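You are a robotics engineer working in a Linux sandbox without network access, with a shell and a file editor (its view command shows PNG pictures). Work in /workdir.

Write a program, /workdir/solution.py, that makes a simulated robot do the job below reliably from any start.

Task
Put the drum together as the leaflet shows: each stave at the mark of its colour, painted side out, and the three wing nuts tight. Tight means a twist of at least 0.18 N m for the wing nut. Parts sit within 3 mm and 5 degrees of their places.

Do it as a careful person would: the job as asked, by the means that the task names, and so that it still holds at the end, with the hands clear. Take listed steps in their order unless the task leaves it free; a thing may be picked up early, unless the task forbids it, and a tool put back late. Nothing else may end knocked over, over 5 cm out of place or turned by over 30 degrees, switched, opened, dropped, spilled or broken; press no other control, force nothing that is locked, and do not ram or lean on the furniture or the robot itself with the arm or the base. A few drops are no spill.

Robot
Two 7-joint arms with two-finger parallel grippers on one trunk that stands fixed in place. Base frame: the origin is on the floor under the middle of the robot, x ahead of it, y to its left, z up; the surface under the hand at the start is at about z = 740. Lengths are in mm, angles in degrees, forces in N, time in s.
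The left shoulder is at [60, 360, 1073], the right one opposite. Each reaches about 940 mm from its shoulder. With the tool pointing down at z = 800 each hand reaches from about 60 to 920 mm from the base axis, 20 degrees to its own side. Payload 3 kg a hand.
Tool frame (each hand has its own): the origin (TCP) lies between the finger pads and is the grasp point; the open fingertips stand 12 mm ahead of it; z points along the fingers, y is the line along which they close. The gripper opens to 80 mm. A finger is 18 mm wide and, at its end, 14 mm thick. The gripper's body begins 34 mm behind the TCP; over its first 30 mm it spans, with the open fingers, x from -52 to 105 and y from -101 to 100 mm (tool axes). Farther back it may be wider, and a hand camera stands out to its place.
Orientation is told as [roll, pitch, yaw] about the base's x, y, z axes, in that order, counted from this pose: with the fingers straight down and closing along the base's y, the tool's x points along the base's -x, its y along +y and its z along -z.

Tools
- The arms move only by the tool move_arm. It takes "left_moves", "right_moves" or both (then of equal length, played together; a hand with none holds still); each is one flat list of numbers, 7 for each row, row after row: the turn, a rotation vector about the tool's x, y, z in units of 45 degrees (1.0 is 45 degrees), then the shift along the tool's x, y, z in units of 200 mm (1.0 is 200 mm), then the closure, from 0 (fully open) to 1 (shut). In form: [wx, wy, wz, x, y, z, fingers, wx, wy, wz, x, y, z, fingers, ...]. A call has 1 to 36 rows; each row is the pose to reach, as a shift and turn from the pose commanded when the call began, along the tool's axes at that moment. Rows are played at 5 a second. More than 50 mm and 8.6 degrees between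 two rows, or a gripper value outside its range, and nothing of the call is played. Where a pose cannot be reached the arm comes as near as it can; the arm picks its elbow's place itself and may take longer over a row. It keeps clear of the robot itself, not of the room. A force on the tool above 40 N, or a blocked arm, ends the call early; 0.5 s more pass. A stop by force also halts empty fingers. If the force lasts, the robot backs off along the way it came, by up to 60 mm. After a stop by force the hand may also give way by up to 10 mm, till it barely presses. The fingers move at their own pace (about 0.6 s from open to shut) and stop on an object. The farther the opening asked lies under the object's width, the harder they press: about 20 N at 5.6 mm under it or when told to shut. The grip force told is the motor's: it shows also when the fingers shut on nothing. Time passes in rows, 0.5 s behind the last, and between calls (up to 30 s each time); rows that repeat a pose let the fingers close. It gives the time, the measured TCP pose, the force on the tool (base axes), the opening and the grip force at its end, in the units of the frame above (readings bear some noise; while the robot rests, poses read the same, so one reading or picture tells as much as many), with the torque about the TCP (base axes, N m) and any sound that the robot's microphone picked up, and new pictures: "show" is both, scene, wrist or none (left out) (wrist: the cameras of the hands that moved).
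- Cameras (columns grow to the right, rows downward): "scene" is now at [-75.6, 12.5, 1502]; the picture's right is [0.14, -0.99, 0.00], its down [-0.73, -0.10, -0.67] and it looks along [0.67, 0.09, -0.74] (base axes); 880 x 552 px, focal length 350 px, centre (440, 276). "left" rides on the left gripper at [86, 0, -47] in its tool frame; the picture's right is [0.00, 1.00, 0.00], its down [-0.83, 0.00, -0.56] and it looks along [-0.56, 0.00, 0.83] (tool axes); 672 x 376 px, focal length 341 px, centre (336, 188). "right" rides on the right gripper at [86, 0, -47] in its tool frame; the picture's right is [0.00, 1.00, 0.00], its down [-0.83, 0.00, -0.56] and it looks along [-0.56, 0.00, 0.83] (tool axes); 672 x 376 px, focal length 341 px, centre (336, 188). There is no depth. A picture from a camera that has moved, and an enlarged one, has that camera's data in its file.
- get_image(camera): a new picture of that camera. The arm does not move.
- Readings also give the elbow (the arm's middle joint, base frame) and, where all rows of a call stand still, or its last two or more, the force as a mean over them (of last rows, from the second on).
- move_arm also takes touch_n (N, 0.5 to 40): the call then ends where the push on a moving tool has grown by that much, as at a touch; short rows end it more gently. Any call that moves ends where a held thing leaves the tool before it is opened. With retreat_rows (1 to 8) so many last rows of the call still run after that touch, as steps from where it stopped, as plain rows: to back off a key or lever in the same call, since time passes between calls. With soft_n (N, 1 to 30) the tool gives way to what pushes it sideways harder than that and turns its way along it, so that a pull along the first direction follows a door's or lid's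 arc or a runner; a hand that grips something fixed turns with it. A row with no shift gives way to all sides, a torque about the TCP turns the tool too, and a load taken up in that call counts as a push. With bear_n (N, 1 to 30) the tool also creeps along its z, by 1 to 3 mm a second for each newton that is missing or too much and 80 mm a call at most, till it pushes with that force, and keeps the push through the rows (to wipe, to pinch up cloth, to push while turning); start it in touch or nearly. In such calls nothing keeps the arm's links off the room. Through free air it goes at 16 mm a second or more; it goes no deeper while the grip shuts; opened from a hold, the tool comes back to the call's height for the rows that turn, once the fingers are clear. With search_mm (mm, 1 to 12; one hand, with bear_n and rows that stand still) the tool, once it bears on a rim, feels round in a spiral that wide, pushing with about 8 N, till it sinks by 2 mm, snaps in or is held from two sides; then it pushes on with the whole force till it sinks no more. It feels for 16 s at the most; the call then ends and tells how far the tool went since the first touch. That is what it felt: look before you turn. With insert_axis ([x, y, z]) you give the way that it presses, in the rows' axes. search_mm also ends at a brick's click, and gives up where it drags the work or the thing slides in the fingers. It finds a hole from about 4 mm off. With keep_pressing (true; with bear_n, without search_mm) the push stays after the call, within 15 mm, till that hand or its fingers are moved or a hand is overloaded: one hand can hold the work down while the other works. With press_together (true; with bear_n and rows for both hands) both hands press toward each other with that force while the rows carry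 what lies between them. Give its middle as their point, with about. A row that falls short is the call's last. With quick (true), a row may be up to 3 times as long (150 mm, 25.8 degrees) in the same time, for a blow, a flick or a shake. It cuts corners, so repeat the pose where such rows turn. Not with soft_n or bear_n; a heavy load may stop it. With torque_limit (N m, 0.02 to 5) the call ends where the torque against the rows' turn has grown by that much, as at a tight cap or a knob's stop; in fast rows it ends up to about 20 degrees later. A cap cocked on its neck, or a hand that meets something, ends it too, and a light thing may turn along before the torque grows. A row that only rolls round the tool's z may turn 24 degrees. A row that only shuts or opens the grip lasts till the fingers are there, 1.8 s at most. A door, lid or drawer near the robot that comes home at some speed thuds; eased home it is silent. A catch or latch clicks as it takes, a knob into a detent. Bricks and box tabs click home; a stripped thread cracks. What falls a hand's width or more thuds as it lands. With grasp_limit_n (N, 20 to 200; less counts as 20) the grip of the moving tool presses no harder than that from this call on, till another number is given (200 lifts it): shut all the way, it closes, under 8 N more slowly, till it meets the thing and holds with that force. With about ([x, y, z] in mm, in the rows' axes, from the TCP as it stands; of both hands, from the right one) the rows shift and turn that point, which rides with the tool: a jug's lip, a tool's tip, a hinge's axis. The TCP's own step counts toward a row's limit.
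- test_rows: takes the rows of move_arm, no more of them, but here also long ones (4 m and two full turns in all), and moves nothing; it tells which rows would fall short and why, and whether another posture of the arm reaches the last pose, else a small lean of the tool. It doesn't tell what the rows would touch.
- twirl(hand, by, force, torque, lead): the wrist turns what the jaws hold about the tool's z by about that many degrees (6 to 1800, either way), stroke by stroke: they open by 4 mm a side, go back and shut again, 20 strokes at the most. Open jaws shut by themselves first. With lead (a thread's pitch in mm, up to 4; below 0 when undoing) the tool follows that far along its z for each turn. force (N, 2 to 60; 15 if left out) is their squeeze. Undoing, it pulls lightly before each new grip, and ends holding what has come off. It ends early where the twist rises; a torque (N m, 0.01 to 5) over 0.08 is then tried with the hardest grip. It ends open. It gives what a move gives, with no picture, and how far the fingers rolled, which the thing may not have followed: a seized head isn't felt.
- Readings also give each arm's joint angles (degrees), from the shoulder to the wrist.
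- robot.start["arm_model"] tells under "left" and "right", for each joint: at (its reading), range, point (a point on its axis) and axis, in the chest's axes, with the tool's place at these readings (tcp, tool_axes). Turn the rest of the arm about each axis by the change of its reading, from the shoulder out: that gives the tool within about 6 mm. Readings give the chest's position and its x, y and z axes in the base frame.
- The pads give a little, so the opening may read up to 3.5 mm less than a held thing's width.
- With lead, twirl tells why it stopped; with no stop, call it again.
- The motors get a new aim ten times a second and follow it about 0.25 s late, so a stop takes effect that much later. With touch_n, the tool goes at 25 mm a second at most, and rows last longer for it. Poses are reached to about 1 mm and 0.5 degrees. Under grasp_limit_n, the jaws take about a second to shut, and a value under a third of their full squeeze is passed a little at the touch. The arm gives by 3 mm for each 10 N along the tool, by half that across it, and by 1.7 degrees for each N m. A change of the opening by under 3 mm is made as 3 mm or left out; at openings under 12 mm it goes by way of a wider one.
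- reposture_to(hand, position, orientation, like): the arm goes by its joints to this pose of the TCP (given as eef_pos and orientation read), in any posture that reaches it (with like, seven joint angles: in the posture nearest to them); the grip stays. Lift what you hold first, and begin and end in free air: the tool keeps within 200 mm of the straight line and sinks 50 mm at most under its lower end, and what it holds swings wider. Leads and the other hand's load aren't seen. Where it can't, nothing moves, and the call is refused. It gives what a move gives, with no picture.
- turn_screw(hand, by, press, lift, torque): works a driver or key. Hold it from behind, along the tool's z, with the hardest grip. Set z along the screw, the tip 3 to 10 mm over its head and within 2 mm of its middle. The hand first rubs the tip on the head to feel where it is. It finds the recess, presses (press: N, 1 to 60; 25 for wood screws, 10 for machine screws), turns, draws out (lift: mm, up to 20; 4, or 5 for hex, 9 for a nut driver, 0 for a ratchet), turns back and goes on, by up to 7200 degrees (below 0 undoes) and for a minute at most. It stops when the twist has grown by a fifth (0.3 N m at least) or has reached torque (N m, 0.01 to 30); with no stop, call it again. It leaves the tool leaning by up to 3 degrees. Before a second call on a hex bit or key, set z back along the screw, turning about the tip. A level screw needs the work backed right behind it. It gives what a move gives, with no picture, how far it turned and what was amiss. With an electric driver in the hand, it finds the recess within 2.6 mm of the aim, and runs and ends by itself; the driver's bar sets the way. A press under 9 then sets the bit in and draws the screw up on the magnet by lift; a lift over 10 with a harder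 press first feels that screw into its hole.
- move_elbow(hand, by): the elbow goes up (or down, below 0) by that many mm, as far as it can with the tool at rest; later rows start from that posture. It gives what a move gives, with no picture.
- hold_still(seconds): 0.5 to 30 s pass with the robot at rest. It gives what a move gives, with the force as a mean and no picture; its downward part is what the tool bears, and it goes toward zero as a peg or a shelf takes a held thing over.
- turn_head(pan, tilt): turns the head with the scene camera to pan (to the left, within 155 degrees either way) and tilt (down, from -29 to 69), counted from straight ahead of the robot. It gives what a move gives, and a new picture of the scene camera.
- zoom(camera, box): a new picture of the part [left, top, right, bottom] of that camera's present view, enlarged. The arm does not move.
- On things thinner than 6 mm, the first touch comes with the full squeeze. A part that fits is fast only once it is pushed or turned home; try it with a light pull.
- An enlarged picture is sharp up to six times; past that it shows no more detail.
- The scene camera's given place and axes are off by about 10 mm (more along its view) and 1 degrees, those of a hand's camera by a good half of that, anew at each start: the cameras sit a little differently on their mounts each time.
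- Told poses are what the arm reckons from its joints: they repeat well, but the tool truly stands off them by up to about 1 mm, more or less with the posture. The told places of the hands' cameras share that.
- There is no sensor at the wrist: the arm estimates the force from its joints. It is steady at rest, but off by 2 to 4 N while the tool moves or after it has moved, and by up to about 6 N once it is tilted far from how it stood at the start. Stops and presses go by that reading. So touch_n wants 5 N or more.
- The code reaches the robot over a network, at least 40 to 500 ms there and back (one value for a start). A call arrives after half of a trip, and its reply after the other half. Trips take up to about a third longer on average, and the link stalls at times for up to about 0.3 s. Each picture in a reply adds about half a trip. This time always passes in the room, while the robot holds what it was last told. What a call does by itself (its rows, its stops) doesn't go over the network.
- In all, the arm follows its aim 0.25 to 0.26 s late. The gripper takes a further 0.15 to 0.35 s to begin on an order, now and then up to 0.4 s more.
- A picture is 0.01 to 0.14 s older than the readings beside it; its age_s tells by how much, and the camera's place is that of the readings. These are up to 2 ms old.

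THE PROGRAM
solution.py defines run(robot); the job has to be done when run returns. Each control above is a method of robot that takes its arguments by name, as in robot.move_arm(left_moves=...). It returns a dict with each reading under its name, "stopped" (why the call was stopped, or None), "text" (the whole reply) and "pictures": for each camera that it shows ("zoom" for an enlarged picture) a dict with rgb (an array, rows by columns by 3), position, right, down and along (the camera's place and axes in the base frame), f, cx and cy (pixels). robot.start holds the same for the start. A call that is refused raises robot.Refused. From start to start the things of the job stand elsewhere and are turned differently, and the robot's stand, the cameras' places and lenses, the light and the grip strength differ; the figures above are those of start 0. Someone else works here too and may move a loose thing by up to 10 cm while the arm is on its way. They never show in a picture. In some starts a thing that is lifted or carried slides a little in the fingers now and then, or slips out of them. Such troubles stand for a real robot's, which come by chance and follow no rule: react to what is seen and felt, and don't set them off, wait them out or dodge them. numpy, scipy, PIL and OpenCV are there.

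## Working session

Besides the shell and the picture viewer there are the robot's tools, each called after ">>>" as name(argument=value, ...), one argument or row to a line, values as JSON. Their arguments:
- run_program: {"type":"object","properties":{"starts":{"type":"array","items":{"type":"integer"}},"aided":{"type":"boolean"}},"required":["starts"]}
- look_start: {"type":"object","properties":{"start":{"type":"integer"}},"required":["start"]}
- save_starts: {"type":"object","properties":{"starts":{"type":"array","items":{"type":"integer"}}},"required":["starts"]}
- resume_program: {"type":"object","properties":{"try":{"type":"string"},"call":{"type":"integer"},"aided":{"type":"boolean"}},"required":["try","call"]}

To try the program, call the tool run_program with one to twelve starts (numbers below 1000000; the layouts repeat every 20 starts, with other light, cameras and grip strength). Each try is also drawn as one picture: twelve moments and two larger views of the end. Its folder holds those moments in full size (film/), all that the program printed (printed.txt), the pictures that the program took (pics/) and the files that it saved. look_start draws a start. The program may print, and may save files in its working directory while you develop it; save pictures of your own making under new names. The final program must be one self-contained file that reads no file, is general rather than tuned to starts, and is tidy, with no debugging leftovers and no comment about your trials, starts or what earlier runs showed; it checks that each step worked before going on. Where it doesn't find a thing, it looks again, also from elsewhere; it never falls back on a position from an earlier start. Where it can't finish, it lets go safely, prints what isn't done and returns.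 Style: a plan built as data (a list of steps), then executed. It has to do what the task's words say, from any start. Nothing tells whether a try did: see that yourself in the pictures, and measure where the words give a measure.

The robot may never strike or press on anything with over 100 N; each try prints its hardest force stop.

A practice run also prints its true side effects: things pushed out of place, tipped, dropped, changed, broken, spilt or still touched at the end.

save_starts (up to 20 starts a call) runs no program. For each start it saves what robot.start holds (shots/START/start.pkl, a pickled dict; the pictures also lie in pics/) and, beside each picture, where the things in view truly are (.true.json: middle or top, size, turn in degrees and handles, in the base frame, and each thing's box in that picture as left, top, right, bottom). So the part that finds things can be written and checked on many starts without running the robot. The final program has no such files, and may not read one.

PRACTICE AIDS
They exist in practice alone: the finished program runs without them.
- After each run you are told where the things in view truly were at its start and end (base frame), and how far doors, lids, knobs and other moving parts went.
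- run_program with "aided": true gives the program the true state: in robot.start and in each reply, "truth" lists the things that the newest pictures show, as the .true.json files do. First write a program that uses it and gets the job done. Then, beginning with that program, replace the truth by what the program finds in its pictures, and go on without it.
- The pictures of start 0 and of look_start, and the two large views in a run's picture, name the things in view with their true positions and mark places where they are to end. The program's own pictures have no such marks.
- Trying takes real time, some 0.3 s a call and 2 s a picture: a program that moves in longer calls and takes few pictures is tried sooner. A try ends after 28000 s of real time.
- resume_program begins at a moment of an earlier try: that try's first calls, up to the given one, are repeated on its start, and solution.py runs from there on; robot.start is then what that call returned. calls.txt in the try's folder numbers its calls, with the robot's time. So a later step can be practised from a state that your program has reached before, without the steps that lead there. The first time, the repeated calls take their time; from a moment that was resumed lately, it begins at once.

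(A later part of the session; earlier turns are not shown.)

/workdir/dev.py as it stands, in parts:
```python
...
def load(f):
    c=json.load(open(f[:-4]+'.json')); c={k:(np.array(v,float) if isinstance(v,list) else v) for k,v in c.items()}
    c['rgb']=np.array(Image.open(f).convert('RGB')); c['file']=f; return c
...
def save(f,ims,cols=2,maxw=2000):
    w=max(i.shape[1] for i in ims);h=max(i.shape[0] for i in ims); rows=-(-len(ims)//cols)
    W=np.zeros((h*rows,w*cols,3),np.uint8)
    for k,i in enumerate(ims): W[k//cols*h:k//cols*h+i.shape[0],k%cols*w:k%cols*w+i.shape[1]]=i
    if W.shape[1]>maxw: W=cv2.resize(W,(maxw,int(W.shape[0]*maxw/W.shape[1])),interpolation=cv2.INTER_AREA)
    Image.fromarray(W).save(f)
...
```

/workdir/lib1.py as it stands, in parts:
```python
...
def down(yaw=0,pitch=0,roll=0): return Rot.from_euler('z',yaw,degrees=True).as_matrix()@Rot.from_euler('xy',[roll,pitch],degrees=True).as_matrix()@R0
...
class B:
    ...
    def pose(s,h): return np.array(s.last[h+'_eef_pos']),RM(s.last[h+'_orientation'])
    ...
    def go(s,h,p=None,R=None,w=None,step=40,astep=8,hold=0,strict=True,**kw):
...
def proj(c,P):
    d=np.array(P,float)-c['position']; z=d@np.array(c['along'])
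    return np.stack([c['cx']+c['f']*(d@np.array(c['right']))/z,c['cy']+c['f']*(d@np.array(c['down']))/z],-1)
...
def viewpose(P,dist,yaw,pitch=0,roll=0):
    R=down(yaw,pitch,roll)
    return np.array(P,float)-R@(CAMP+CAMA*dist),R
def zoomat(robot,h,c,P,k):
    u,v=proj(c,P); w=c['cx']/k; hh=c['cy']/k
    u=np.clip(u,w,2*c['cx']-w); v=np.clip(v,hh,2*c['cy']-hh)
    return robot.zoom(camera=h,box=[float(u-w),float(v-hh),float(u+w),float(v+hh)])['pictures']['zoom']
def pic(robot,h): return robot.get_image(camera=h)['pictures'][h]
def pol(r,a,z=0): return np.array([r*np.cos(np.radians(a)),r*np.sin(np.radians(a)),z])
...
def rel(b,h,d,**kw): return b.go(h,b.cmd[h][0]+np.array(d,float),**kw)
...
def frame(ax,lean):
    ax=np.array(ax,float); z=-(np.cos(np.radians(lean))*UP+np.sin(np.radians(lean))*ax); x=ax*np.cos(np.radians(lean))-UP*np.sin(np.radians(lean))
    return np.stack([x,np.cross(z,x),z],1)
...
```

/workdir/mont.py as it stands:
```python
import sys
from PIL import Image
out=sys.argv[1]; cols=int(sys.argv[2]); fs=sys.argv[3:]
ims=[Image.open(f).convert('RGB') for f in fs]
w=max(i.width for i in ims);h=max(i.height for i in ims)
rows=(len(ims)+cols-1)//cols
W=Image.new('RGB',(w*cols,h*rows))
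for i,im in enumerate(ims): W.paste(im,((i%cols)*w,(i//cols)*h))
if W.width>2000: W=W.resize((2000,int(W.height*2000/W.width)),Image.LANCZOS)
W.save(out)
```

>>> run_program(
  starts=[0],
  aided=true,
)

```text
start 0: the program ran to its end; ended at 101 s after 65 calls; force stops 0; side effects: tambora nut0 is still touched; picture: runs/013_start0/film.png
truly, at the start (base frame, mm): drum base middle [644.0, 5.0, 840.0], turned -90.0 degrees; red stave middle [709.0, 332.0, 814.0], turned -89.0 degrees; white stave middle [757.0, 255.0, 814.0], turned -89.0 degrees; blue stave middle [805.0, 179.0, 814.0], turned -89.0 degrees; red stave middle [759.0, 177.0, 814.0], turned -89.0 degrees; white stave middle [801.0, 335.0, 814.0], turned -89.0 degrees; blue stave middle [711.0, 254.0, 814.0], turned -89.0 degrees; red stave middle [803.0, 257.0, 814.0], turned -89.0 degrees; white stave middle [713.0, 176.0, 814.0], turned -89.0 degrees; blue stave middle [755.0, 333.0, 814.0], turned -89.0 degrees; bearing ring middle [538.0, -213.0, 750.0], turned -95.0 degrees; drum head middle [754.0, -229.0, 751.0], turned -95.0 degrees; tension hoop middle [544.0, 267.0, 748.0], turned -60.0 degrees; buffer middle [421.0, -178.0, 746.0], turned -21.0 degrees; buffer middle [482.0, 12.0, 746.0], turned -109.0 degrees; buffer middle [474.0, -97.0, 746.0], turned 31.0 degrees
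truly, at the end (base frame, mm): drum base middle [644.0, 5.0, 840.0], turned -90.0 degrees; red stave middle [709.0, 332.0, 814.0], turned -89.0 degrees; white stave middle [757.0, 255.0, 814.0], turned -89.0 degrees; blue stave middle [805.0, 179.0, 814.0], turned -89.0 degrees; red stave middle [759.0, 177.0, 814.0], turned -89.0 degrees; white stave middle [801.0, 335.0, 814.0], turned -89.0 degrees; blue stave middle [711.0, 254.0, 814.0], turned -89.0 degrees; red stave middle [803.0, 257.0, 814.0], turned -89.0 degrees; white stave middle [713.0, 176.0, 814.0], turned -89.0 degrees; blue stave middle [755.0, 333.0, 814.0], turned -89.0 degrees; bearing ring middle [538.0, -213.0, 750.0], turned -95.0 degrees; drum head middle [755.0, -230.0, 751.0], turned -95.0 degrees; tension hoop middle [544.0, 267.0, 748.0], turned -60.0 degrees; buffer middle [421.0, -178.0, 746.0], turned -21.0 degrees; buffer middle [482.0, 12.0, 746.0], turned -109.0 degrees; buffer middle [474.0, -97.0, 746.0], turned 31.0 degrees
.2] F [0.1, 0.9, 1.0] M [-0.01, 0.14, -0.1] w 19.2 19.7 q [21, -14, 6, 153, 2, 41, 25] ['left_mean force: [0.32, 2.05, -0.22]', 'right_mean force: [0.12, 0.73, 0.88]']
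[ 421.  -178.   773.5] right t 81.9 at [420.5, -177.3, 773.3] [-0.3, 0.2, 0.3] F [-1.2, 0.6, 1.1] M [-0.16, -0.08, 0.12] w 19.2 19.9 q [24, 18, 2, 153, -5, 9, 30] []
[ 421.  -178.   753.5] right t 83.3 at [420.7, -177.5, 753.5] [-0.3, 0.2, 0.2] F [-1.4, 1.3, -0.1] M [-0.16, -0.24, 0.05] w 19.2 20.1 q [25, 22, 1, 152, -5, 6, 31] []
[ 421.  -178.   753.5] right t 85.2 at [420.6, -177.5, 753.5] [-0.3, 0.2, 0.2] F [-1.6, 1.2, 0.1] M [-0.16, -0.26, 0.05] w 36.2 0.1 q [25, 22, 1, 152, -5, 6, 31] ['left_mean force: [0.37, 1.45, 0.98]', 'right_mean force: [-1.45, 1.29, -0.1]']
[ 421.  -178.   873.5] right t 86.5 at [420.7, -177.0, 872.9] [-0.3, 0.1, 0.3] F [-0.7, -0.2, -1.3] M [0.22, -0.17, -0.13] w 36.2 0.1 q [22, -1, 5, 156, 0, 26, 27] []
[ 564.6 -347.8  904.5] right t 90.0 at [564.2, -347.8, 904.3] [-0.2, -21.9, 98.9] F [0.5, 0.2, 0.5] M [0.17, 0.09, 0.0] w 54.3 0.0 q [2, 10, -6, 132, 31, 47, -126] []
[ 564.6 -347.8  784.5] right t 91.7 at [564.2, -348.1, 784.4] [-0.2, -21.9, 98.9] F [-1.6, -1.1, -0.7] M [0.2, -0.18, -0.04] w 54.3 0.1 q [0, 27, -1, 129, 41, 35, -137] ['left_mean force: [0.13, 2.15, 0.2]', 'right_mean force: [-1.14, -0.43, -1.35]']
[ 565.  -347.5  784.7] right t 93.0 at [564.4, -347.6, 784.5] [0.3, -21.9, 98.7] F [-1.1, 0.3, 0.0] M [0.13, -0.17, -0.11] w 54.3 0.0 q [0, 27, -2, 129, 40, 36, -136] ['left_mean force: [0.12, 2.23, 0.36]', 'right_mean force: [-1.28, -0.09, -0.05]']
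[ 565.2 -347.7  784.7] right t 94.3 at [564.3, -347.6, 784.5] [-0.2, -21.9, 99.4] F [-0.5, 0.6, -0.7] M [0.16, -0.07, -0.08] w 54.3 0.1 q [0, 27, -1, 129, 41, 35, -137] ['left_mean force: [0.1, 2.25, 0.35]', 'right_mean force: [-0.72, 0.75, -0.71]']
[ 565.2 -347.7  754.7] right t 96.2 at [564.6, -347.2, 754.6] [-0.2, -21.9, 99.3] F [-1.6, -1.0, 1.7] M [0.19, -0.1, 0.0] w 54.3 0.0 q [0, 31, -1, 127, 44, 33, -140] ['left_mean force: [0.43, 0.96, 0.93]', 'right_mean force: [-1.45, -0.97, 1.53]']
[ 565.2 -347.7  754.7] right t 98.3 at [564.5, -347.2, 754.5] [-0.1, -21.9, 99.3] F [-1.3, -1.1, 1.2] M [0.23, -0.09, -0.02] w 39.4 19.9 q [0, 31, -1, 128, 44, 33, -140] ['left_mean force: [0.39, 0.9, 0.97]', 'right_mean force: [-1.38, -1.0, 1.12]']
[ 565.2 -347.7  914.7] right t 100.6 at [564.6, -347.0, 915.0] [-0.2, -22.2, 99.3] F [-1.4, -0.6, 1.1] M [-0.03, -0.1, -0.02] w 39.4 20.1 q [1, 9, -5, 132, 31, 49, -126] []
```

```bash
cd /workdir; cut -c1-190 runs/013_start0/printed.txt | grep -v "^\[.*w 40\.\|w 18\." | sed 's/right t//; s/ q \[.*//' | head -50; ls runs/013_start0/pics | grep png | tr '\n' ' '; grep -i "sound\|thud\|left the" runs/013_start0/log.txt
```

```text
[ 400.  550. 1100.] left t 2.0 at [399.8, 549.5, 1099.7] [-0.2, 0.0, 0.0] F [0.6, 0.9, 0.0] M [-0.22, -0.06, 0.02] w 79.9 0.0
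[ 470.2 -211.7  763.3]  13.7 at [470.1, -212.5, 763.0] [0.3, -0.2, 90.0] F [0.4, 0.4, 1.1] M [0.07, 0.07, -0.02] w 20.8 19.9
[ 470.2 -211.7  963.3]  16.7 at [469.9, -212.2, 963.3] [0.4, -0.1, 90.0] F [-0.8, 0.5, 0.0] M [-0.08, -0.1, -0.03] w 20.8 19.9
[([537.0, -212.0, 951.0], 0, -95.0)]
[ 480. -230. 1150.]  19.1 at [480.0, -230.9, 1149.7] [0.1, -0.1, 90.0] F [-0.5, 0.7, 0.8] M [0.02, -0.2, -0.23] w 20.8 19.9
[ 480. -230. 1150.]  22.2 at [480.2, -230.7, 1150.2] [79.9, -0.1, 90.1] F [-2.1, -0.6, -3.2] M [0.28, -0.01, -0.08] w 20.8 19.5
[([480.0, -230.0, 1082.0], 80, -91.0)]
[ 480. -230. 1150.]  26.0 at [479.1, -230.3, 1150.5] [-0.1, 0.1, 89.8] F [-0.9, 0.6, 0.1] M [0.0, -0.06, -0.07] w 20.8 19.8
[ 470.1 -212.3  793. ]  28.5 at [470.4, -213.0, 792.9] [-0.1, 0.0, 89.8] F [-1.9, -1.3, 0.0] M [0.12, -0.05, -0.15] w 20.8 20.2
[ 470.1 -212.3  762. ]  30.4 at [469.9, -213.0, 763.3] [0.0, -0.1, 89.8] F [-1.9, -0.7, 1.7] M [0.1, 0.1, 0.1] w 20.8 20.3
[ 470.1 -212.3  762. ]  32.3 at [470.0, -213.1, 761.9] [0.0, -0.1, 89.8] F [-2.3, -1.4, 0.3] M [0.18, -0.03, 0.1] w 39.7 0.0
[ 470.1 -212.3  882. ]  33.6 at [469.8, -213.2, 881.5] [-0.1, -0.1, 89.8] F [0.9, 0.6, 1.0] M [-0.05, 0.04, -0.12] w 39.7 0.1
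[ 680.1 -228.7  914. ]  35.5 at [680.5, -229.4, 914.2] [0.2, -0.1, 89.8] F [-1.3, 0.0, -1.3] M [-0.05, -0.13, -0.07] w 17.8 0.1
[ 680.1 -228.7  789. ]  37.4 at [680.3, -229.2, 789.0] [0.0, -0.1, 89.8] F [0.0, 0.4, 0.5] M [-0.11, 0.15, -0.26] w 17.8 0.1
[ 679.9 -228.2  789. ]  38.7 at [680.3, -229.3, 789.1] [0.0, -0.1, 90.3] F [-0.9, 0.8, 1.0] M [-0.12, 0.06, -0.25] w 17.8 0.0
[ 679.7 -227.6  788.9]  40.0 at [679.9, -228.2, 789.2] [-0.1, 0.2, 89.9] F [-0.7, 1.9, 0.3] M [-0.18, 0.08, -0.24] w 17.8 0.0
[ 679.7 -227.6  763.9]  42.0 at [679.8, -228.5, 764.2] [-0.1, 0.2, 89.9] F [-0.6, 0.1, -0.4] M [0.17, 0.11, -0.29] w 17.8 0.1
[ 679.7 -227.6  763.9]  44.1 at [679.7, -228.2, 764.2] [0.0, 0.2, 89.9] F [-0.4, 0.6, -0.8] M [0.07, 0.14, -0.25] w 7.3 19.8
[ 679.7 -227.6  963.9]  47.0 at [679.1, -227.5, 963.9] [0.0, 0.2, 90.0] F [-1.5, -0.4, 0.1] M [0.09, -0.1, -0.19] w 7.3 20.2
[([754.0, -229.0, 951.0], 0, -95.0)]
[ 480. -230. 1150.]  49.9 at [479.6, -230.7, 1149.5] [0.0, -0.2, 89.9] F [0.1, 1.0, 0.2] M [0.0, 0.05, -0.26] w 7.3 20.0
[ 480. -230. 1150.]  53.0 at [480.1, -230.7, 1149.9] [80.0, -0.2, 90.0] F [-1.5, -1.3, -2.9] M [0.29, -0.2, -0.26] w 7.3 20.0
[([480.0, -231.0, 1074.0], 80, -91.0)]
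[ 480. -230. 1150.]  56.9 at [479.8, -230.6, 1149.7] [0.0, 0.1, 90.3] F [-1.6, -0.5, 1.7] M [0.09, -0.24, -0.08] w 7.3 19.2
[ 680.1 -228.7  794. ]  59.8 at [680.1, -229.7, 794.8] [0.0, -0.1, 90.2] F [-0.3, 0.4, 1.4] M [0.18, -0.05, -0.06] w 7.3 20.4
[ 680.1 -228.7  763. ]  62.1 at [680.4, -229.0, 764.0] [0.0, -0.1, 90.2] F [-0.6, 0.9, 2.9] M [-0.04, 0.05, 0.07] w 7.3 20.0
[ 421.  -178.   903.5]  68.4 at [421.1, -177.4, 903.6] [-0.3, -0.1, -0.5] F [-0.1, 0.5, 2.0] M [0.14, 0.1, -0.08] w 36.2 0.0
[ 421.  -178.   778.5]  70.3 at [420.5, -177.4, 778.7] [-0.3, 0.1, -0.2] F [0.6, -0.9, -0.9] M [0.26, 0.21, -0.07] w 36.2 0.2
[ 421.5 -178.6  778.3]  71.6 at [421.6, -178.1, 778.4] [0.3, -0.3, -0.2] F [0.0, 0.4, -0.7] M [0.13, 0.11, 0.0] w 36.2 0.1
[ 420.9 -178.5  778.4]  72.8 at [420.5, -178.2, 778.3] [0.2, 0.2, 0.3] F [-0.9, -0.7, 0.1] M [0.24, -0.02, -0.03] w 36.2 0.0
[ 420.9 -178.5  753.4]  74.8 at [420.6, -177.7, 753.1] [-0.3, 0.2, 0.2] F [-0.7, 0.3, 0.0] M [0.0, -0.13, -0.12] w 36.2 0.1
[ 420.9 -178.5  753.4]  76.9 at [420.6, -177.7, 753.2] [-0.3, 0.2, 0.2] F [-0.7, 0.5, 0.1] M [-0.03, -0.14, -0.13] w 19.2 19.9
[ 420.9 -178.5  953.4]  79.9 at [420.8, -177.5, 953.4] [-0.4, 0.2, 0.2] F [0.1, 0.9, 1.0] M [-0.01, 0.14, -0.1] w 19.2 19.7
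[ 421.  -178.   773.5]  81.9 at [420.5, -177.3, 773.3] [-0.3, 0.2, 0.3] F [-1.2, 0.6, 1.1] M [-0.16, -0.08, 0.12] w 19.2 19.9
[ 421.  -178.   753.5]  83.3 at [420.7, -177.5, 753.5] [-0.3, 0.2, 0.2] F [-1.4, 1.3, -0.1] M [-0.16, -0.24, 0.05] w 19.2 20.1
[ 421.  -178.   753.5]  85.2 at [420.6, -177.5, 753.5] [-0.3, 0.2, 0.2] F [-1.6, 1.2, 0.1] M [-0.16, -0.26, 0.05] w 36.2 0.1
[ 421.  -178.   873.5]  86.5 at [420.7, -177.0, 872.9] [-0.3, 0.1, 0.3] F [-0.7, -0.2, -1.3] M [0.22, -0.17, -0.13] w 36.2 0.1
[ 564.6 -347.8  904.5]  90.0 at [564.2, -347.8, 904.3] [-0.2, -21.9, 98.9] F [0.5, 0.2, 0.5] M [0.17, 0.09, 0.0] w 54.3 0.0
[ 564.6 -347.8  784.5]  91.7 at [564.2, -348.1, 784.4] [-0.2, -21.9, 98.9] F [-1.6, -1.1, -0.7] M [0.2, -0.18, -0.04] w 54.3 0.1
[ 565.  -347.5  784.7]  93.0 at [564.4, -347.6, 784.5] [0.3, -21.9, 98.7] F [-1.1, 0.3, 0.0] M [0.13, -0.17, -0.11] w 54.3 0.0
[ 565.2 -347.7  784.7]  94.3 at [564.3, -347.6, 784.5] [-0.2, -21.9, 99.4] F [-0.5, 0.6, -0.7] M [0.16, -0.07, -0.08] w 54.3 0.1
[ 565.2 -347.7  754.7]  96.2 at [564.6, -347.2, 754.6] [-0.2, -21.9, 99.3] F [-1.6, -1.0, 1.7] M [0.19, -0.1, 0.0] w 54.3 0.0
[ 565.2 -347.7  754.7]  98.3 at [564.5, -347.2, 754.5] [-0.1, -21.9, 99.3] F [-1.3, -1.1, 1.2] M [0.23, -0.09, -0.02] w 39.4 19.9
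[ 565.2 -347.7  914.7]  100.6 at [564.6, -347.0, 915.0] [-0.2, -22.2, 99.3] F [-1.4, -0.6, 1.1] M [-0.03, -0.1, -0.02] w 39.4 20.1
000_left.png 000_right.png 000_scene.png 007_right.png 011_right.png 014_right.png 015_scene.png 019_scene.png 020_zoom.png 021_zoom.png 034_right.png 038_right.png 040_right.png 041_scene.png 045_scene.png 046_zoom.png 047_zoom.png 060_right.png 064_right.png 066_right.png 081_right.png 
```

```bash
cd /workdir; python mont.py v/a.png 3 runs/013_start0/pics/{020_zoom,021_zoom,014_right,046_zoom,047_zoom,040_right}.png
```

```text
(no output)
```

View /workdir/v/a.png

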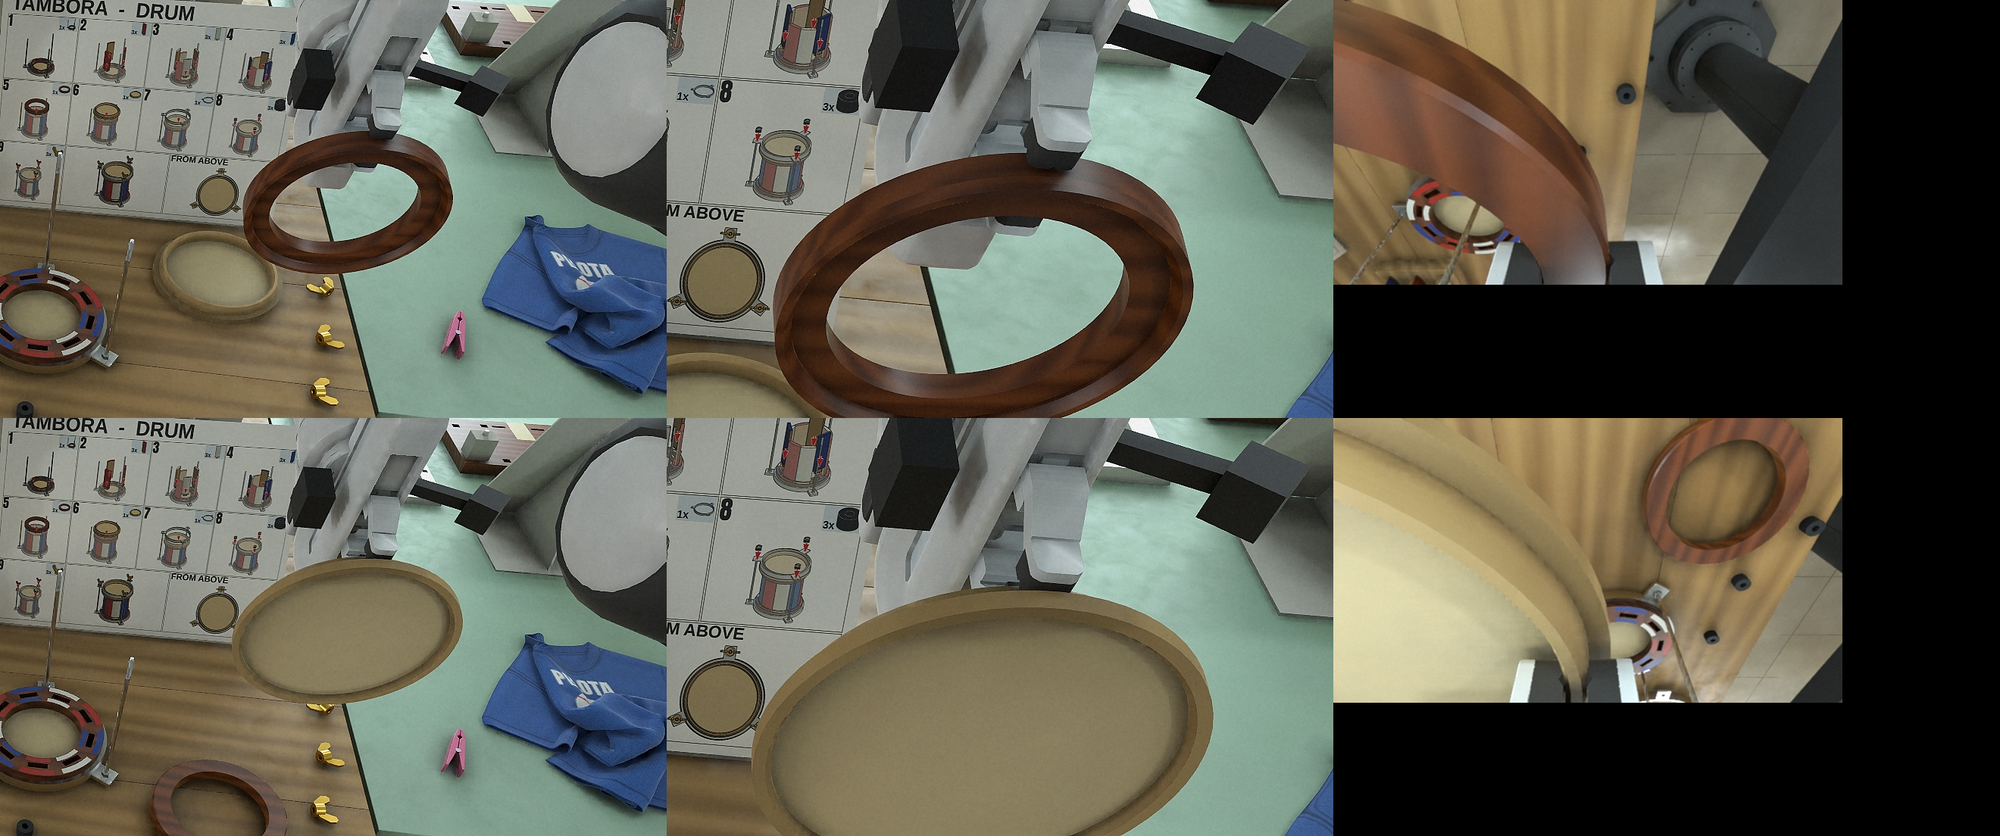

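```bash
cd /workdir; tail -2 runs/013_start0/calls.txt; cat lib1.py > solution.py; cat >> solution.py <<'E'
def run(robot):
    b=B(robot); h='right'
    R2=frame(pol(1,90),-52)
    S=np.array([425,-300,740.])
    b.go(h,[480,-330,915],frame(pol(1,90),0))
    b.go(h,S+[0,0,100],R2); b.go(h,S+[0,0,35],R2,step=20)
    c=pic(robot,'scene'); zoomat(robot,'scene',c,S+[0,0,50],3)
    rel(b,h,[0,0,-20],step=3,touch_n=6); pic(robot,h)
    b.go(h,w=56,hold=4); pic(robot,h)
    rel(b,h,[0,0,80],step=20); pic(robot,h)
    p,R=viewpose(S,130,90); b.go(h,p+[0,0,60],R); b.go(h,p,R,hold=2); c=pic(robot,h); zoomat(robot,h,c,S+[0,0,10],3)
E
```

```text
64 100.6 s move_arm
65 100.7 s get_image
```

>>> resume_program(
  try="runs/013_start0",
  call=81,
)

```text
refused: call: 1 to 65 in that try
```

>>> resume_program(
  try="runs/013_start0",
  call=64,
)

```text
start 0: the program crashed; ended at 105 s after 1 calls; force stops 0; side effects: none; picture: runs/014_start0/film.png
truly, at the start (base frame, mm): drum base middle [644.0, 5.0, 840.0], turned -90.0 degrees; red stave middle [709.0, 332.0, 814.0], turned -89.0 degrees; white stave middle [757.0, 255.0, 814.0], turned -89.0 degrees; blue stave middle [805.0, 179.0, 814.0], turned -89.0 degrees; red stave middle [759.0, 177.0, 814.0], turned -89.0 degrees; white stave middle [801.0, 335.0, 814.0], turned -89.0 degrees; blue stave middle [711.0, 254.0, 814.0], turned -89.0 degrees; red stave middle [803.0, 257.0, 814.0], turned -89.0 degrees; white stave middle [713.0, 176.0, 814.0], turned -89.0 degrees; blue stave middle [755.0, 333.0, 814.0], turned -89.0 degrees; bearing ring middle [538.0, -213.0, 750.0], turned -95.0 degrees; drum head middle [754.0, -229.0, 751.0], turned -95.0 degrees; tension hoop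 middle [544.0, 267.0, 748.0], turned -60.0 degrees; buffer middle [421.0, -178.0, 746.0], turned -21.0 degrees; buffer middle [482.0, 12.0, 746.0], turned -109.0 degrees; buffer middle [474.0, -97.0, 746.0], turned 31.0 degrees
truly, at the end (base frame, mm): drum base middle [644.0, 5.0, 840.0], turned -90.0 degrees; red stave middle [709.0, 332.0, 814.0], turned -89.0 degrees; white stave middle [757.0, 255.0, 814.0], turned -89.0 degrees; blue stave middle [805.0, 179.0, 814.0], turned -89.0 degrees; red stave middle [759.0, 177.0, 814.0], turned -89.0 degrees; white stave middle [801.0, 335.0, 814.0], turned -89.0 degrees; blue stave middle [711.0, 254.0, 814.0], turned -89.0 degrees; red stave middle [803.0, 257.0, 814.0], turned -89.0 degrees; white stave middle [713.0, 176.0, 814.0], turned -89.0 degrees; blue stave middle [755.0, 333.0, 814.0], turned -89.0 degrees; bearing ring middle [538.0, -213.0, 750.0], turned -95.0 degrees; drum head middle [755.0, -230.0, 751.0], turned -95.0 degrees; tension hoop middle [544.0, 267.0, 748.0], turned -60.0 degrees; buffer middle [421.0, -178.0, 746.0], turned -21.0 degrees; buffer middle [482.0, 12.0, 746.0], turned -109.0 degrees; buffer middle [474.0, -97.0, 746.0], turned 31.0 degrees
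[ 480. -330.  915.] right t 105.2 at [494.4, -333.0, 914.7] [1.3, 3.3, -58.6] F [-0.2, -0.6, 1.4] M [0.15, 0.01, -0.08] w 29.4 0.0 q [8, -3, -6, 149, 6, 35, 57] ['heard: thud', 'stopped in row 20 (right hand): the held thing left the tool; the commanded pose is now the measured one']
Traceback (most recent call last):
  File "solution.py", line 81, in run
    b.go(h,[480,-330,915],frame(pol(1,90),0))
    ~~~~^^^^^^^^^^^^^^^^^^^^^^^^^^^^^^^^^^^^^
  File "solution.py", line 43, in go
    if strict and 'touch_n' not in kw and 'torque_limit' not in kw and 'bear_n' not in kw: raise RuntimeError('fell short')
                                                                                           ^^^^^^^^^^^^^^^^^^^^^^^^^^^^^^^^
RuntimeError: fell short
```

```bash
cd /workdir; cat lib1.py > solution.py; cat >> solution.py <<'E'
def TT(r):
    T=r.get('truth') or []
    return T.get('things',T) if isinstance(T,dict) else T
def mosaic(robot,c):
    uv=proj(c,[[x,y,z] for x in(330,950) for y in(-480,560) for z in(740,900)]); lo=np.maximum(uv.min(0),0); hi=np.minimum(uv.max(0),[880,552])
    n=np.ceil((hi-lo)/[220,138]).astype(int); lo=np.clip(np.round((lo+hi)/2-n*[110,69]),0,[880,552]-n*[220,138])
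    for j in range(n[1]):
        for i in range(n[0]):
            robot.zoom(camera='scene',box=[float(lo[0]+220*i),float(lo[1]+138*j),float(lo[0]+220*i+220),float(lo[1]+138*j+138)])
def run(robot):
    B.rep=lambda s,h,tag='':s.log.write(s.last['text']+'\n\n')
    b=B(robot)
    b.go('left',[380,600,1100]); b.go('right',[380,-600,1100])
    r=robot.turn_head(pan=2,tilt=48); mosaic(robot,r['pictures']['scene']); T0=TT(r)
    def now(t):
        T=[u for u in TT(robot.get_image(camera='scene')) if u['name']==t['name']]
        if not T: return t
        u=min(T,key=lambda u:np.linalg.norm(np.array(u['centre'])-t['centre']))
        if np.linalg.norm(np.array(u['centre'])-t['centre'])>3: print('MOVED',t['name'],t['centre'],u['centre'],t['yaw'],u['yaw'],u['tilt'],b.last['clock'])
        return u
    def trial(h,t,fn,w,via):
        p,R=fn(t); b.go(h,p+[0,0,150],R,w=w); b.go(h,p+[0,0,40],R,hold=1); pic(robot,h)
        t=now(t); p,R=fn(t); b.go(h,p+[0,0,40],R); b.go(h,p,R,step=12,hold=1); b.go(h,w=0,hold=4); w0=b.last[h+'_gripper_width']; t0=b.last['clock']
        for q in (p+[0,0,150],via,p+[0,0,150],p+[0,0,20],p):
            l=b.go(h,q,step=30 if q is not p else 6,strict=False)
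            if l['stopped'] or l[h+'_gripper_force']<5:
                print('LOST',t['name'],t['centre'],'rel',(b.pose(h)[0]-p).round(),'dt',round(l['clock']-t0,1),l['stopped'],w0,l[h+'_gripper_width'])
                b.go(h,[p[0],p[1],1050],strict=False); pic(robot,h); now(t); return
            if q is via: pic(robot,h)
        b.go(h,w=w,hold=3); rel(b,h,[0,0,150]); u=now(t)
    def st(t):
        p=np.array(t['centre'])+[0,0,62]; return p,down(t['yaw'])
    for t in [t for t in T0 if 'stave' in t['name']]:
        try: trial('left',t,st,26,[600,200,1060])
        except Exception as e: print('ERR',t['name'],repr(e)[:80],b.last['stopped'])
    b.go('left',[380,600,1100],down())
    for t in [t for t in T0 if t['name'] in('bearing ring','drum head','buffer')]:
        r_,dz,w={'bearing ring':(67.3,13,40),'drum head':(73.4,13,18),'buffer':(0,7.5,36)}[t['name']]
        try: trial('right',t,lambda t:(np.array(t['centre'])+[-r_,0,dz],down(90)),w,[500,-250,1060])
        except Exception as e: print('ERR',t['name'],repr(e)[:80],b.last['stopped']); b.go('right',b.pose('right')[0]+[0,0,150],strict=False)
E
```

```text
(no output)
```

>>> run_program(
  starts=[1,2,4,6],
  aided=true,
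)

```text
start 1: the program ran to its end; ended at 275 s after 234 calls; force stops 0; side effects: none; picture: runs/015_start1/film.png
truly, at the start (base frame, mm): drum base middle [598.0, 55.0, 840.0], turned -90.0 degrees; red stave middle [635.0, 384.0, 814.0], turned -92.0 degrees; white stave middle [678.0, 305.0, 814.0], turned -92.0 degrees; blue stave middle [721.0, 225.0, 814.0], turned -92.0 degrees; red stave middle [675.0, 227.0, 814.0], turned -92.0 degrees; white stave middle [727.0, 381.0, 814.0], turned -92.0 degrees; blue stave middle [632.0, 306.0, 814.0], turned -92.0 degrees; red stave middle [724.0, 303.0, 814.0], turned -92.0 degrees; white stave middle [629.0, 228.0, 814.0], turned -92.0 degrees; blue stave middle [681.0, 383.0, 814.0], turned -92.0 degrees; bearing ring middle [477.0, -169.0, 750.0], turned 93.0 degrees; drum head middle [675.0, -150.0, 751.0], turned -90.0 degrees; tension hoop middle [483.0, 324.0, 748.0], turned -90.0 degrees; buffer middle [482.0, -291.0, 746.0], turned -161.0 degrees; buffer middle [401.0, -306.0, 746.0], turned -173.0 degrees; buffer middle [523.0, -333.0, 746.0], turned 19.0 degrees
truly, at the end (base frame, mm): drum base middle [598.0, 55.0, 840.0], turned -90.0 degrees; red stave middle [635.0, 384.0, 814.0], turned -92.0 degrees; white stave middle [678.0, 304.0, 814.0], turned -92.0 degrees; blue stave middle [721.0, 225.0, 814.0], turned -92.0 degrees; red stave middle [675.0, 227.0, 814.0], turned -92.0 degrees; white stave middle [727.0, 380.0, 814.0], turned -92.0 degrees; blue stave middle [632.0, 307.0, 814.0], turned -92.0 degrees; red stave middle [724.0, 302.0, 814.0], turned -92.0 degrees; white stave middle [630.0, 228.0, 814.0], turned -92.0 degrees; blue stave middle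 [681.0, 382.0, 814.0], turned -92.0 degrees; bearing ring middle [476.0, -169.0, 750.0], turned 93.0 degrees; drum head middle [678.0, -181.0, 751.0], turned -91.0 degrees; tension hoop middle [483.0, 324.0, 748.0], turned -90.0 degrees; buffer middle [482.0, -290.0, 746.0], turned -161.0 degrees; buffer middle [401.0, -306.0, 746.0], turned -173.0 degrees; buffer middle [523.0, -333.0, 746.0], turned 19.0 degrees
MOVED drum head [675.0, -150.0, 751.0] [677.0, -180.0, 751.0] -90.0 -90.0 0 201.6

start 2: the program ran to its end; ended at 315 s after 215 calls; force stops 1, the hardest at 40 N; side effects: none; picture: runs/015_start2/film.png
truly, at the start (base frame, mm): drum base middle [644.0, 5.0, 840.0], turned -90.0 degrees; red stave middle [662.0, 340.0, 814.0], turned -88.0 degrees; white stave middle [710.0, 263.0, 814.0], turned -88.0 degrees; blue stave middle [759.0, 187.0, 814.0], turned -88.0 degrees; red stave middle [713.0, 185.0, 814.0], turned -88.0 degrees; white stave middle [754.0, 343.0, 814.0], turned -88.0 degrees; blue stave middle [664.0, 262.0, 814.0], turned -88.0 degrees; red stave middle [756.0, 265.0, 814.0], turned -88.0 degrees; white stave middle [667.0, 184.0, 814.0], turned -88.0 degrees; blue stave middle [708.0, 341.0, 814.0], turned -88.0 degrees; bearing ring middle [509.0, -199.0, 750.0], turned -92.0 degrees; drum head middle [725.0, -200.0, 751.0], turned -90.0 degrees; tension hoop middle [551.0, 268.0, 748.0], turned -65.0 degrees; buffer middle [689.0, -379.0, 746.0], turned -172.0 degrees; buffer middle [619.0, -331.0, 746.0], turned -56.0 degrees; buffer middle [459.0, 31.0, 746.0], turned 86.0 degrees
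truly, at the end (base frame, mm): drum base middle [642.0, 9.0, 840.0], turned -92.0 degrees; red stave middle [662.0, 339.0, 814.0], turned -88.0 degrees; white stave middle [711.0, 263.0, 814.0], turned -88.0 degrees; blue stave middle [759.0, 187.0, 814.0], turned -88.0 degrees; red stave middle [721.0, 186.0, 814.0], turned -88.0 degrees; white stave middle [754.0, 342.0, 814.0], turned -88.0 degrees; blue stave middle [665.0, 262.0, 814.0], turned -88.0 degrees; red stave middle [756.0, 264.0, 814.0], turned -88.0 degrees; white stave middle [692.0, 185.0, 816.0], turned -88.0 degrees; blue stave middle [708.0, 341.0, 814.0], turned -88.0 degrees; bearing ring middle [508.0, -199.0, 750.0], turned -95.0 degrees; drum head middle [726.0, -200.0, 751.0], turned -90.0 degrees; tension hoop middle [551.0, 268.0, 748.0], turned -65.0 degrees; buffer middle [688.0, -380.0, 746.0], turned -171.0 degrees; buffer middle [619.0, -331.0, 746.0], turned -56.0 degrees; buffer middle [459.0, 31.0, 746.0], turned 86.0 degrees
LOST white stave [667.0, 184.0, 814.0] rel [ -0.  -0. 132.] dt 1.7 stopped in row 5 (left hand): the held thing left the tool; the commanded pose is now the measured one 10.2 0.0
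MOVED white stave [667.0, 184.0, 814.0] [692.0, 185.0, 816.0] -88.0 -88.0 24 184.1
ERR buffer RuntimeError('fell short') stopped in row 9 (right hand): the force on the tool passed its limit at 40 N (the readings are from after the stop); the commanded pose is now the measured one

start 4: the program ran to its end; ended at 278 s after 234 calls; force stops 0; side effects: none; picture: runs/015_start4/film.png
truly, at the start (base frame, mm): drum base middle [576.0, 108.0, 840.0], turned 4.0 degrees; red stave middle [658.0, 425.0, 814.0], turned -86.0 degrees; white stave middle [709.0, 350.0, 814.0], turned -86.0 degrees; blue stave middle [761.0, 276.0, 814.0], turned -86.0 degrees; red stave middle [715.0, 272.0, 814.0], turned -86.0 degrees; white stave middle [750.0, 431.0, 814.0], turned -86.0 degrees; blue stave middle [664.0, 347.0, 814.0], turned -86.0 degrees; red stave middle [755.0, 353.0, 814.0], turned -86.0 degrees; white stave middle [669.0, 269.0, 814.0], turned -86.0 degrees; blue stave middle [704.0, 428.0, 814.0], turned -86.0 degrees; bearing ring middle [513.0, -131.0, 750.0], turned -82.0 degrees; drum head middle [709.0, -111.0, 751.0], turned -93.0 degrees; tension hoop middle [508.0, 364.0, 748.0], turned 5.0 degrees; buffer middle [483.0, -259.0, 746.0], turned -51.0 degrees; buffer middle [527.0, -274.0, 746.0], turned -11.0 degrees; buffer middle [597.0, -264.0, 746.0], turned 176.0 degrees
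truly, at the end (base frame, mm): drum base middle [576.0, 108.0, 840.0], turned 4.0 degrees; red stave middle [658.0, 424.0, 814.0], turned -86.0 degrees; white stave middle [710.0, 350.0, 814.0], turned -86.0 degrees; blue stave middle [761.0, 275.0, 814.0], turned -86.0 degrees; red stave middle [715.0, 273.0, 814.0], turned -86.0 degrees; white stave middle [750.0, 432.0, 814.0], turned -86.0 degrees; blue stave middle [664.0, 346.0, 814.0], turned -86.0 degrees; red stave middle [756.0, 353.0, 814.0], turned -86.0 degrees; white stave middle [669.0, 269.0, 814.0], turned -86.0 degrees; blue stave middle [704.0, 428.0, 814.0], turned -86.0 degrees; bearing ring middle [513.0, -130.0, 750.0], turned -82.0 degrees; drum head middle [710.0, -112.0, 751.0], turned -94.0 degrees; tension hoop middle [508.0, 364.0, 748.0], turned 5.0 degrees; buffer middle [483.0, -258.0, 746.0], turned -52.0 degrees; buffer middle [566.0, -226.0, 746.0], turned -9.0 degrees; buffer middle [597.0, -264.0, 746.0], turned 176.0 degrees
MOVED buffer [527.0, -274.0, 746.0] [483.0, -259.0, 746.0] -11.0 -51.0 0 243.6

start 6: the program ran to its end; ended at 334 s after 225 calls; force stops 0; side effects: none; picture: runs/015_start6/film.png
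truly, at the start (base frame, mm): drum base middle [594.0, 155.0, 840.0], turned -90.0 degrees; red stave middle [630.0, 484.0, 814.0], turned -99.0 degrees; white stave middle [663.0, 400.0, 814.0], turned -99.0 degrees; blue stave middle [695.0, 316.0, 814.0], turned -99.0 degrees; red stave middle [650.0, 323.0, 814.0], turned -99.0 degrees; white stave middle [721.0, 470.0, 814.0], turned -99.0 degrees; blue stave middle [617.0, 407.0, 814.0], turned -99.0 degrees; red stave middle [708.0, 393.0, 814.0], turned -99.0 degrees; white stave middle [605.0, 331.0, 814.0], turned -99.0 degrees; blue stave middle [675.0, 477.0, 814.0], turned -99.0 degrees; bearing ring middle [481.0, -42.0, 750.0], turned -91.0 degrees; drum head middle [675.0, -50.0, 751.0], turned -90.0 degrees; tension hoop middle [494.0, 416.0, 748.0], turned -60.0 degrees; buffer middle [368.0, -99.0, 746.0], turned -19.0 degrees; buffer middle [529.0, -175.0, 746.0], turned -11.0 degrees; buffer middle [485.0, -177.0, 746.0], turned 71.0 degrees
truly, at the end (base frame, mm): drum base middle [594.0, 155.0, 840.0], turned -90.0 degrees; red stave middle [630.0, 484.0, 814.0], turned -99.0 degrees; white stave middle [663.0, 400.0, 814.0], turned -99.0 degrees; blue stave middle [696.0, 315.0, 814.0], turned -99.0 degrees; red stave middle [650.0, 323.0, 814.0], turned -99.0 degrees; white stave middle [721.0, 470.0, 814.0], turned -99.0 degrees; blue stave middle [618.0, 407.0, 814.0], turned -99.0 degrees; red stave middle [709.0, 392.0, 814.0], turned -99.0 degrees; white stave middle [605.0, 330.0, 814.0], turned -99.0 degrees; blue stave middle [675.0, 477.0, 814.0], turned -99.0 degrees; bearing ring middle [480.0, -42.0, 750.0], turned -91.0 degrees; drum head middle [712.0, 8.0, 751.0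], turned -91.0 degrees; tension hoop middle [494.0, 416.0, 748.0], turned -60.0 degrees; buffer middle [367.0, -99.0, 746.0], turned -19.0 degrees; buffer middle [529.0, -175.0, 746.0], turned -11.0 degrees; buffer middle [484.0, -177.0, 746.0], turned 71.0 degrees
MOVED drum head [675.0, -50.0, 751.0] [712.0, 8.0, 751.0] -90.0 -91.0 0 257.8
ERR drum head RuntimeError('fell short') stopped in row 4 (right hand): the arm was blocked (forearm on something outside); the commanded pose is now the measured one
```

```bash
cd /workdir; ls runs/015_start2/pics | grep png | tr '\n' ' '; cat runs/015_start2/pics/005_zoom.json; cat >> dev.py <<'E'
def mosaic_of(run):
    fs=sorted(glob.glob(run+'/pics/*.png')); Z=[]
    for f in fs:
        if 'zoom' in f: Z.append(load(f))
        elif Z: break
    cx=max(z['cx'] for z in Z); cy=max(z['cy'] for z in Z)
    W=int(round(cx-min(z['cx'] for z in Z)))+880; H=int(round(cy-min(z['cy'] for z in Z)))+552
    im=np.zeros((H,W,3),np.uint8)
    for z in Z:
        x=int(round(cx-z['cx'])); y=int(round(cy-z['cy'])); im[y:y+552,x:x+880]=z['rgb']
    c=dict(Z[0]); c.update(rgb=im,cx=cx,cy=cy); return c
E
python -c "
from dev import *
M=[mosaic_of(f'runs/015_start{s}') for s in (1,2,4,6)]
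print([m['rgb'].shape for m in M]); save('v/a.png',[m['rgb'] for m in M],2)"
```

```text
000_left.png 000_right.png 000_scene.png 004_scene.png 005_zoom.png 006_zoom.png 007_zoom.png 008_zoom.png 009_zoom.png 010_zoom.png 014_left.png 015_scene.png 022_left.png 030_scene.png 033_left.png 034_scene.png 041_left.png 049_scene.png 052_left.png 053_scene.png 060_left.png 068_scene.png 071_left.png 072_scene.png 079_left.png 087_scene.png 090_left.png 091_scene.png 098_left.png 105_scene.png 108_left.png 109_scene.png 116_left.png 123_scene.png 126_left.png 127_scene.png 134_left.png 141_scene.png 144_left.png 145_scene.png 151_left.png 152_scene.png 155_left.png 156_scene.png 162_left.png 169_scene.png 173_right.png 174_scene.png 180_right.png 187_scene.png 190_right.png 191_scene.png 197_right.png 204_scene.png 207_right.png 208_scene.png 214_right.png 221_scene.png 224_right.png 225_scene.png 231_right.png 238_scene.png {"position": [-75.1, 3.2, 1501.7], "right": [0.0354, -0.9994, 0.0], "down": [-0.7419, -0.0263, -0.6699], "along": [0.6695, 0.0237, -0.7424], "f": 1767.0, "cx": 1352.0, "cy": 600.0, "age_s": 0.051}[(1104, 2640, 3), (1104, 2640, 3), (1104, 2640, 3), (1104, 2640, 3)]
```

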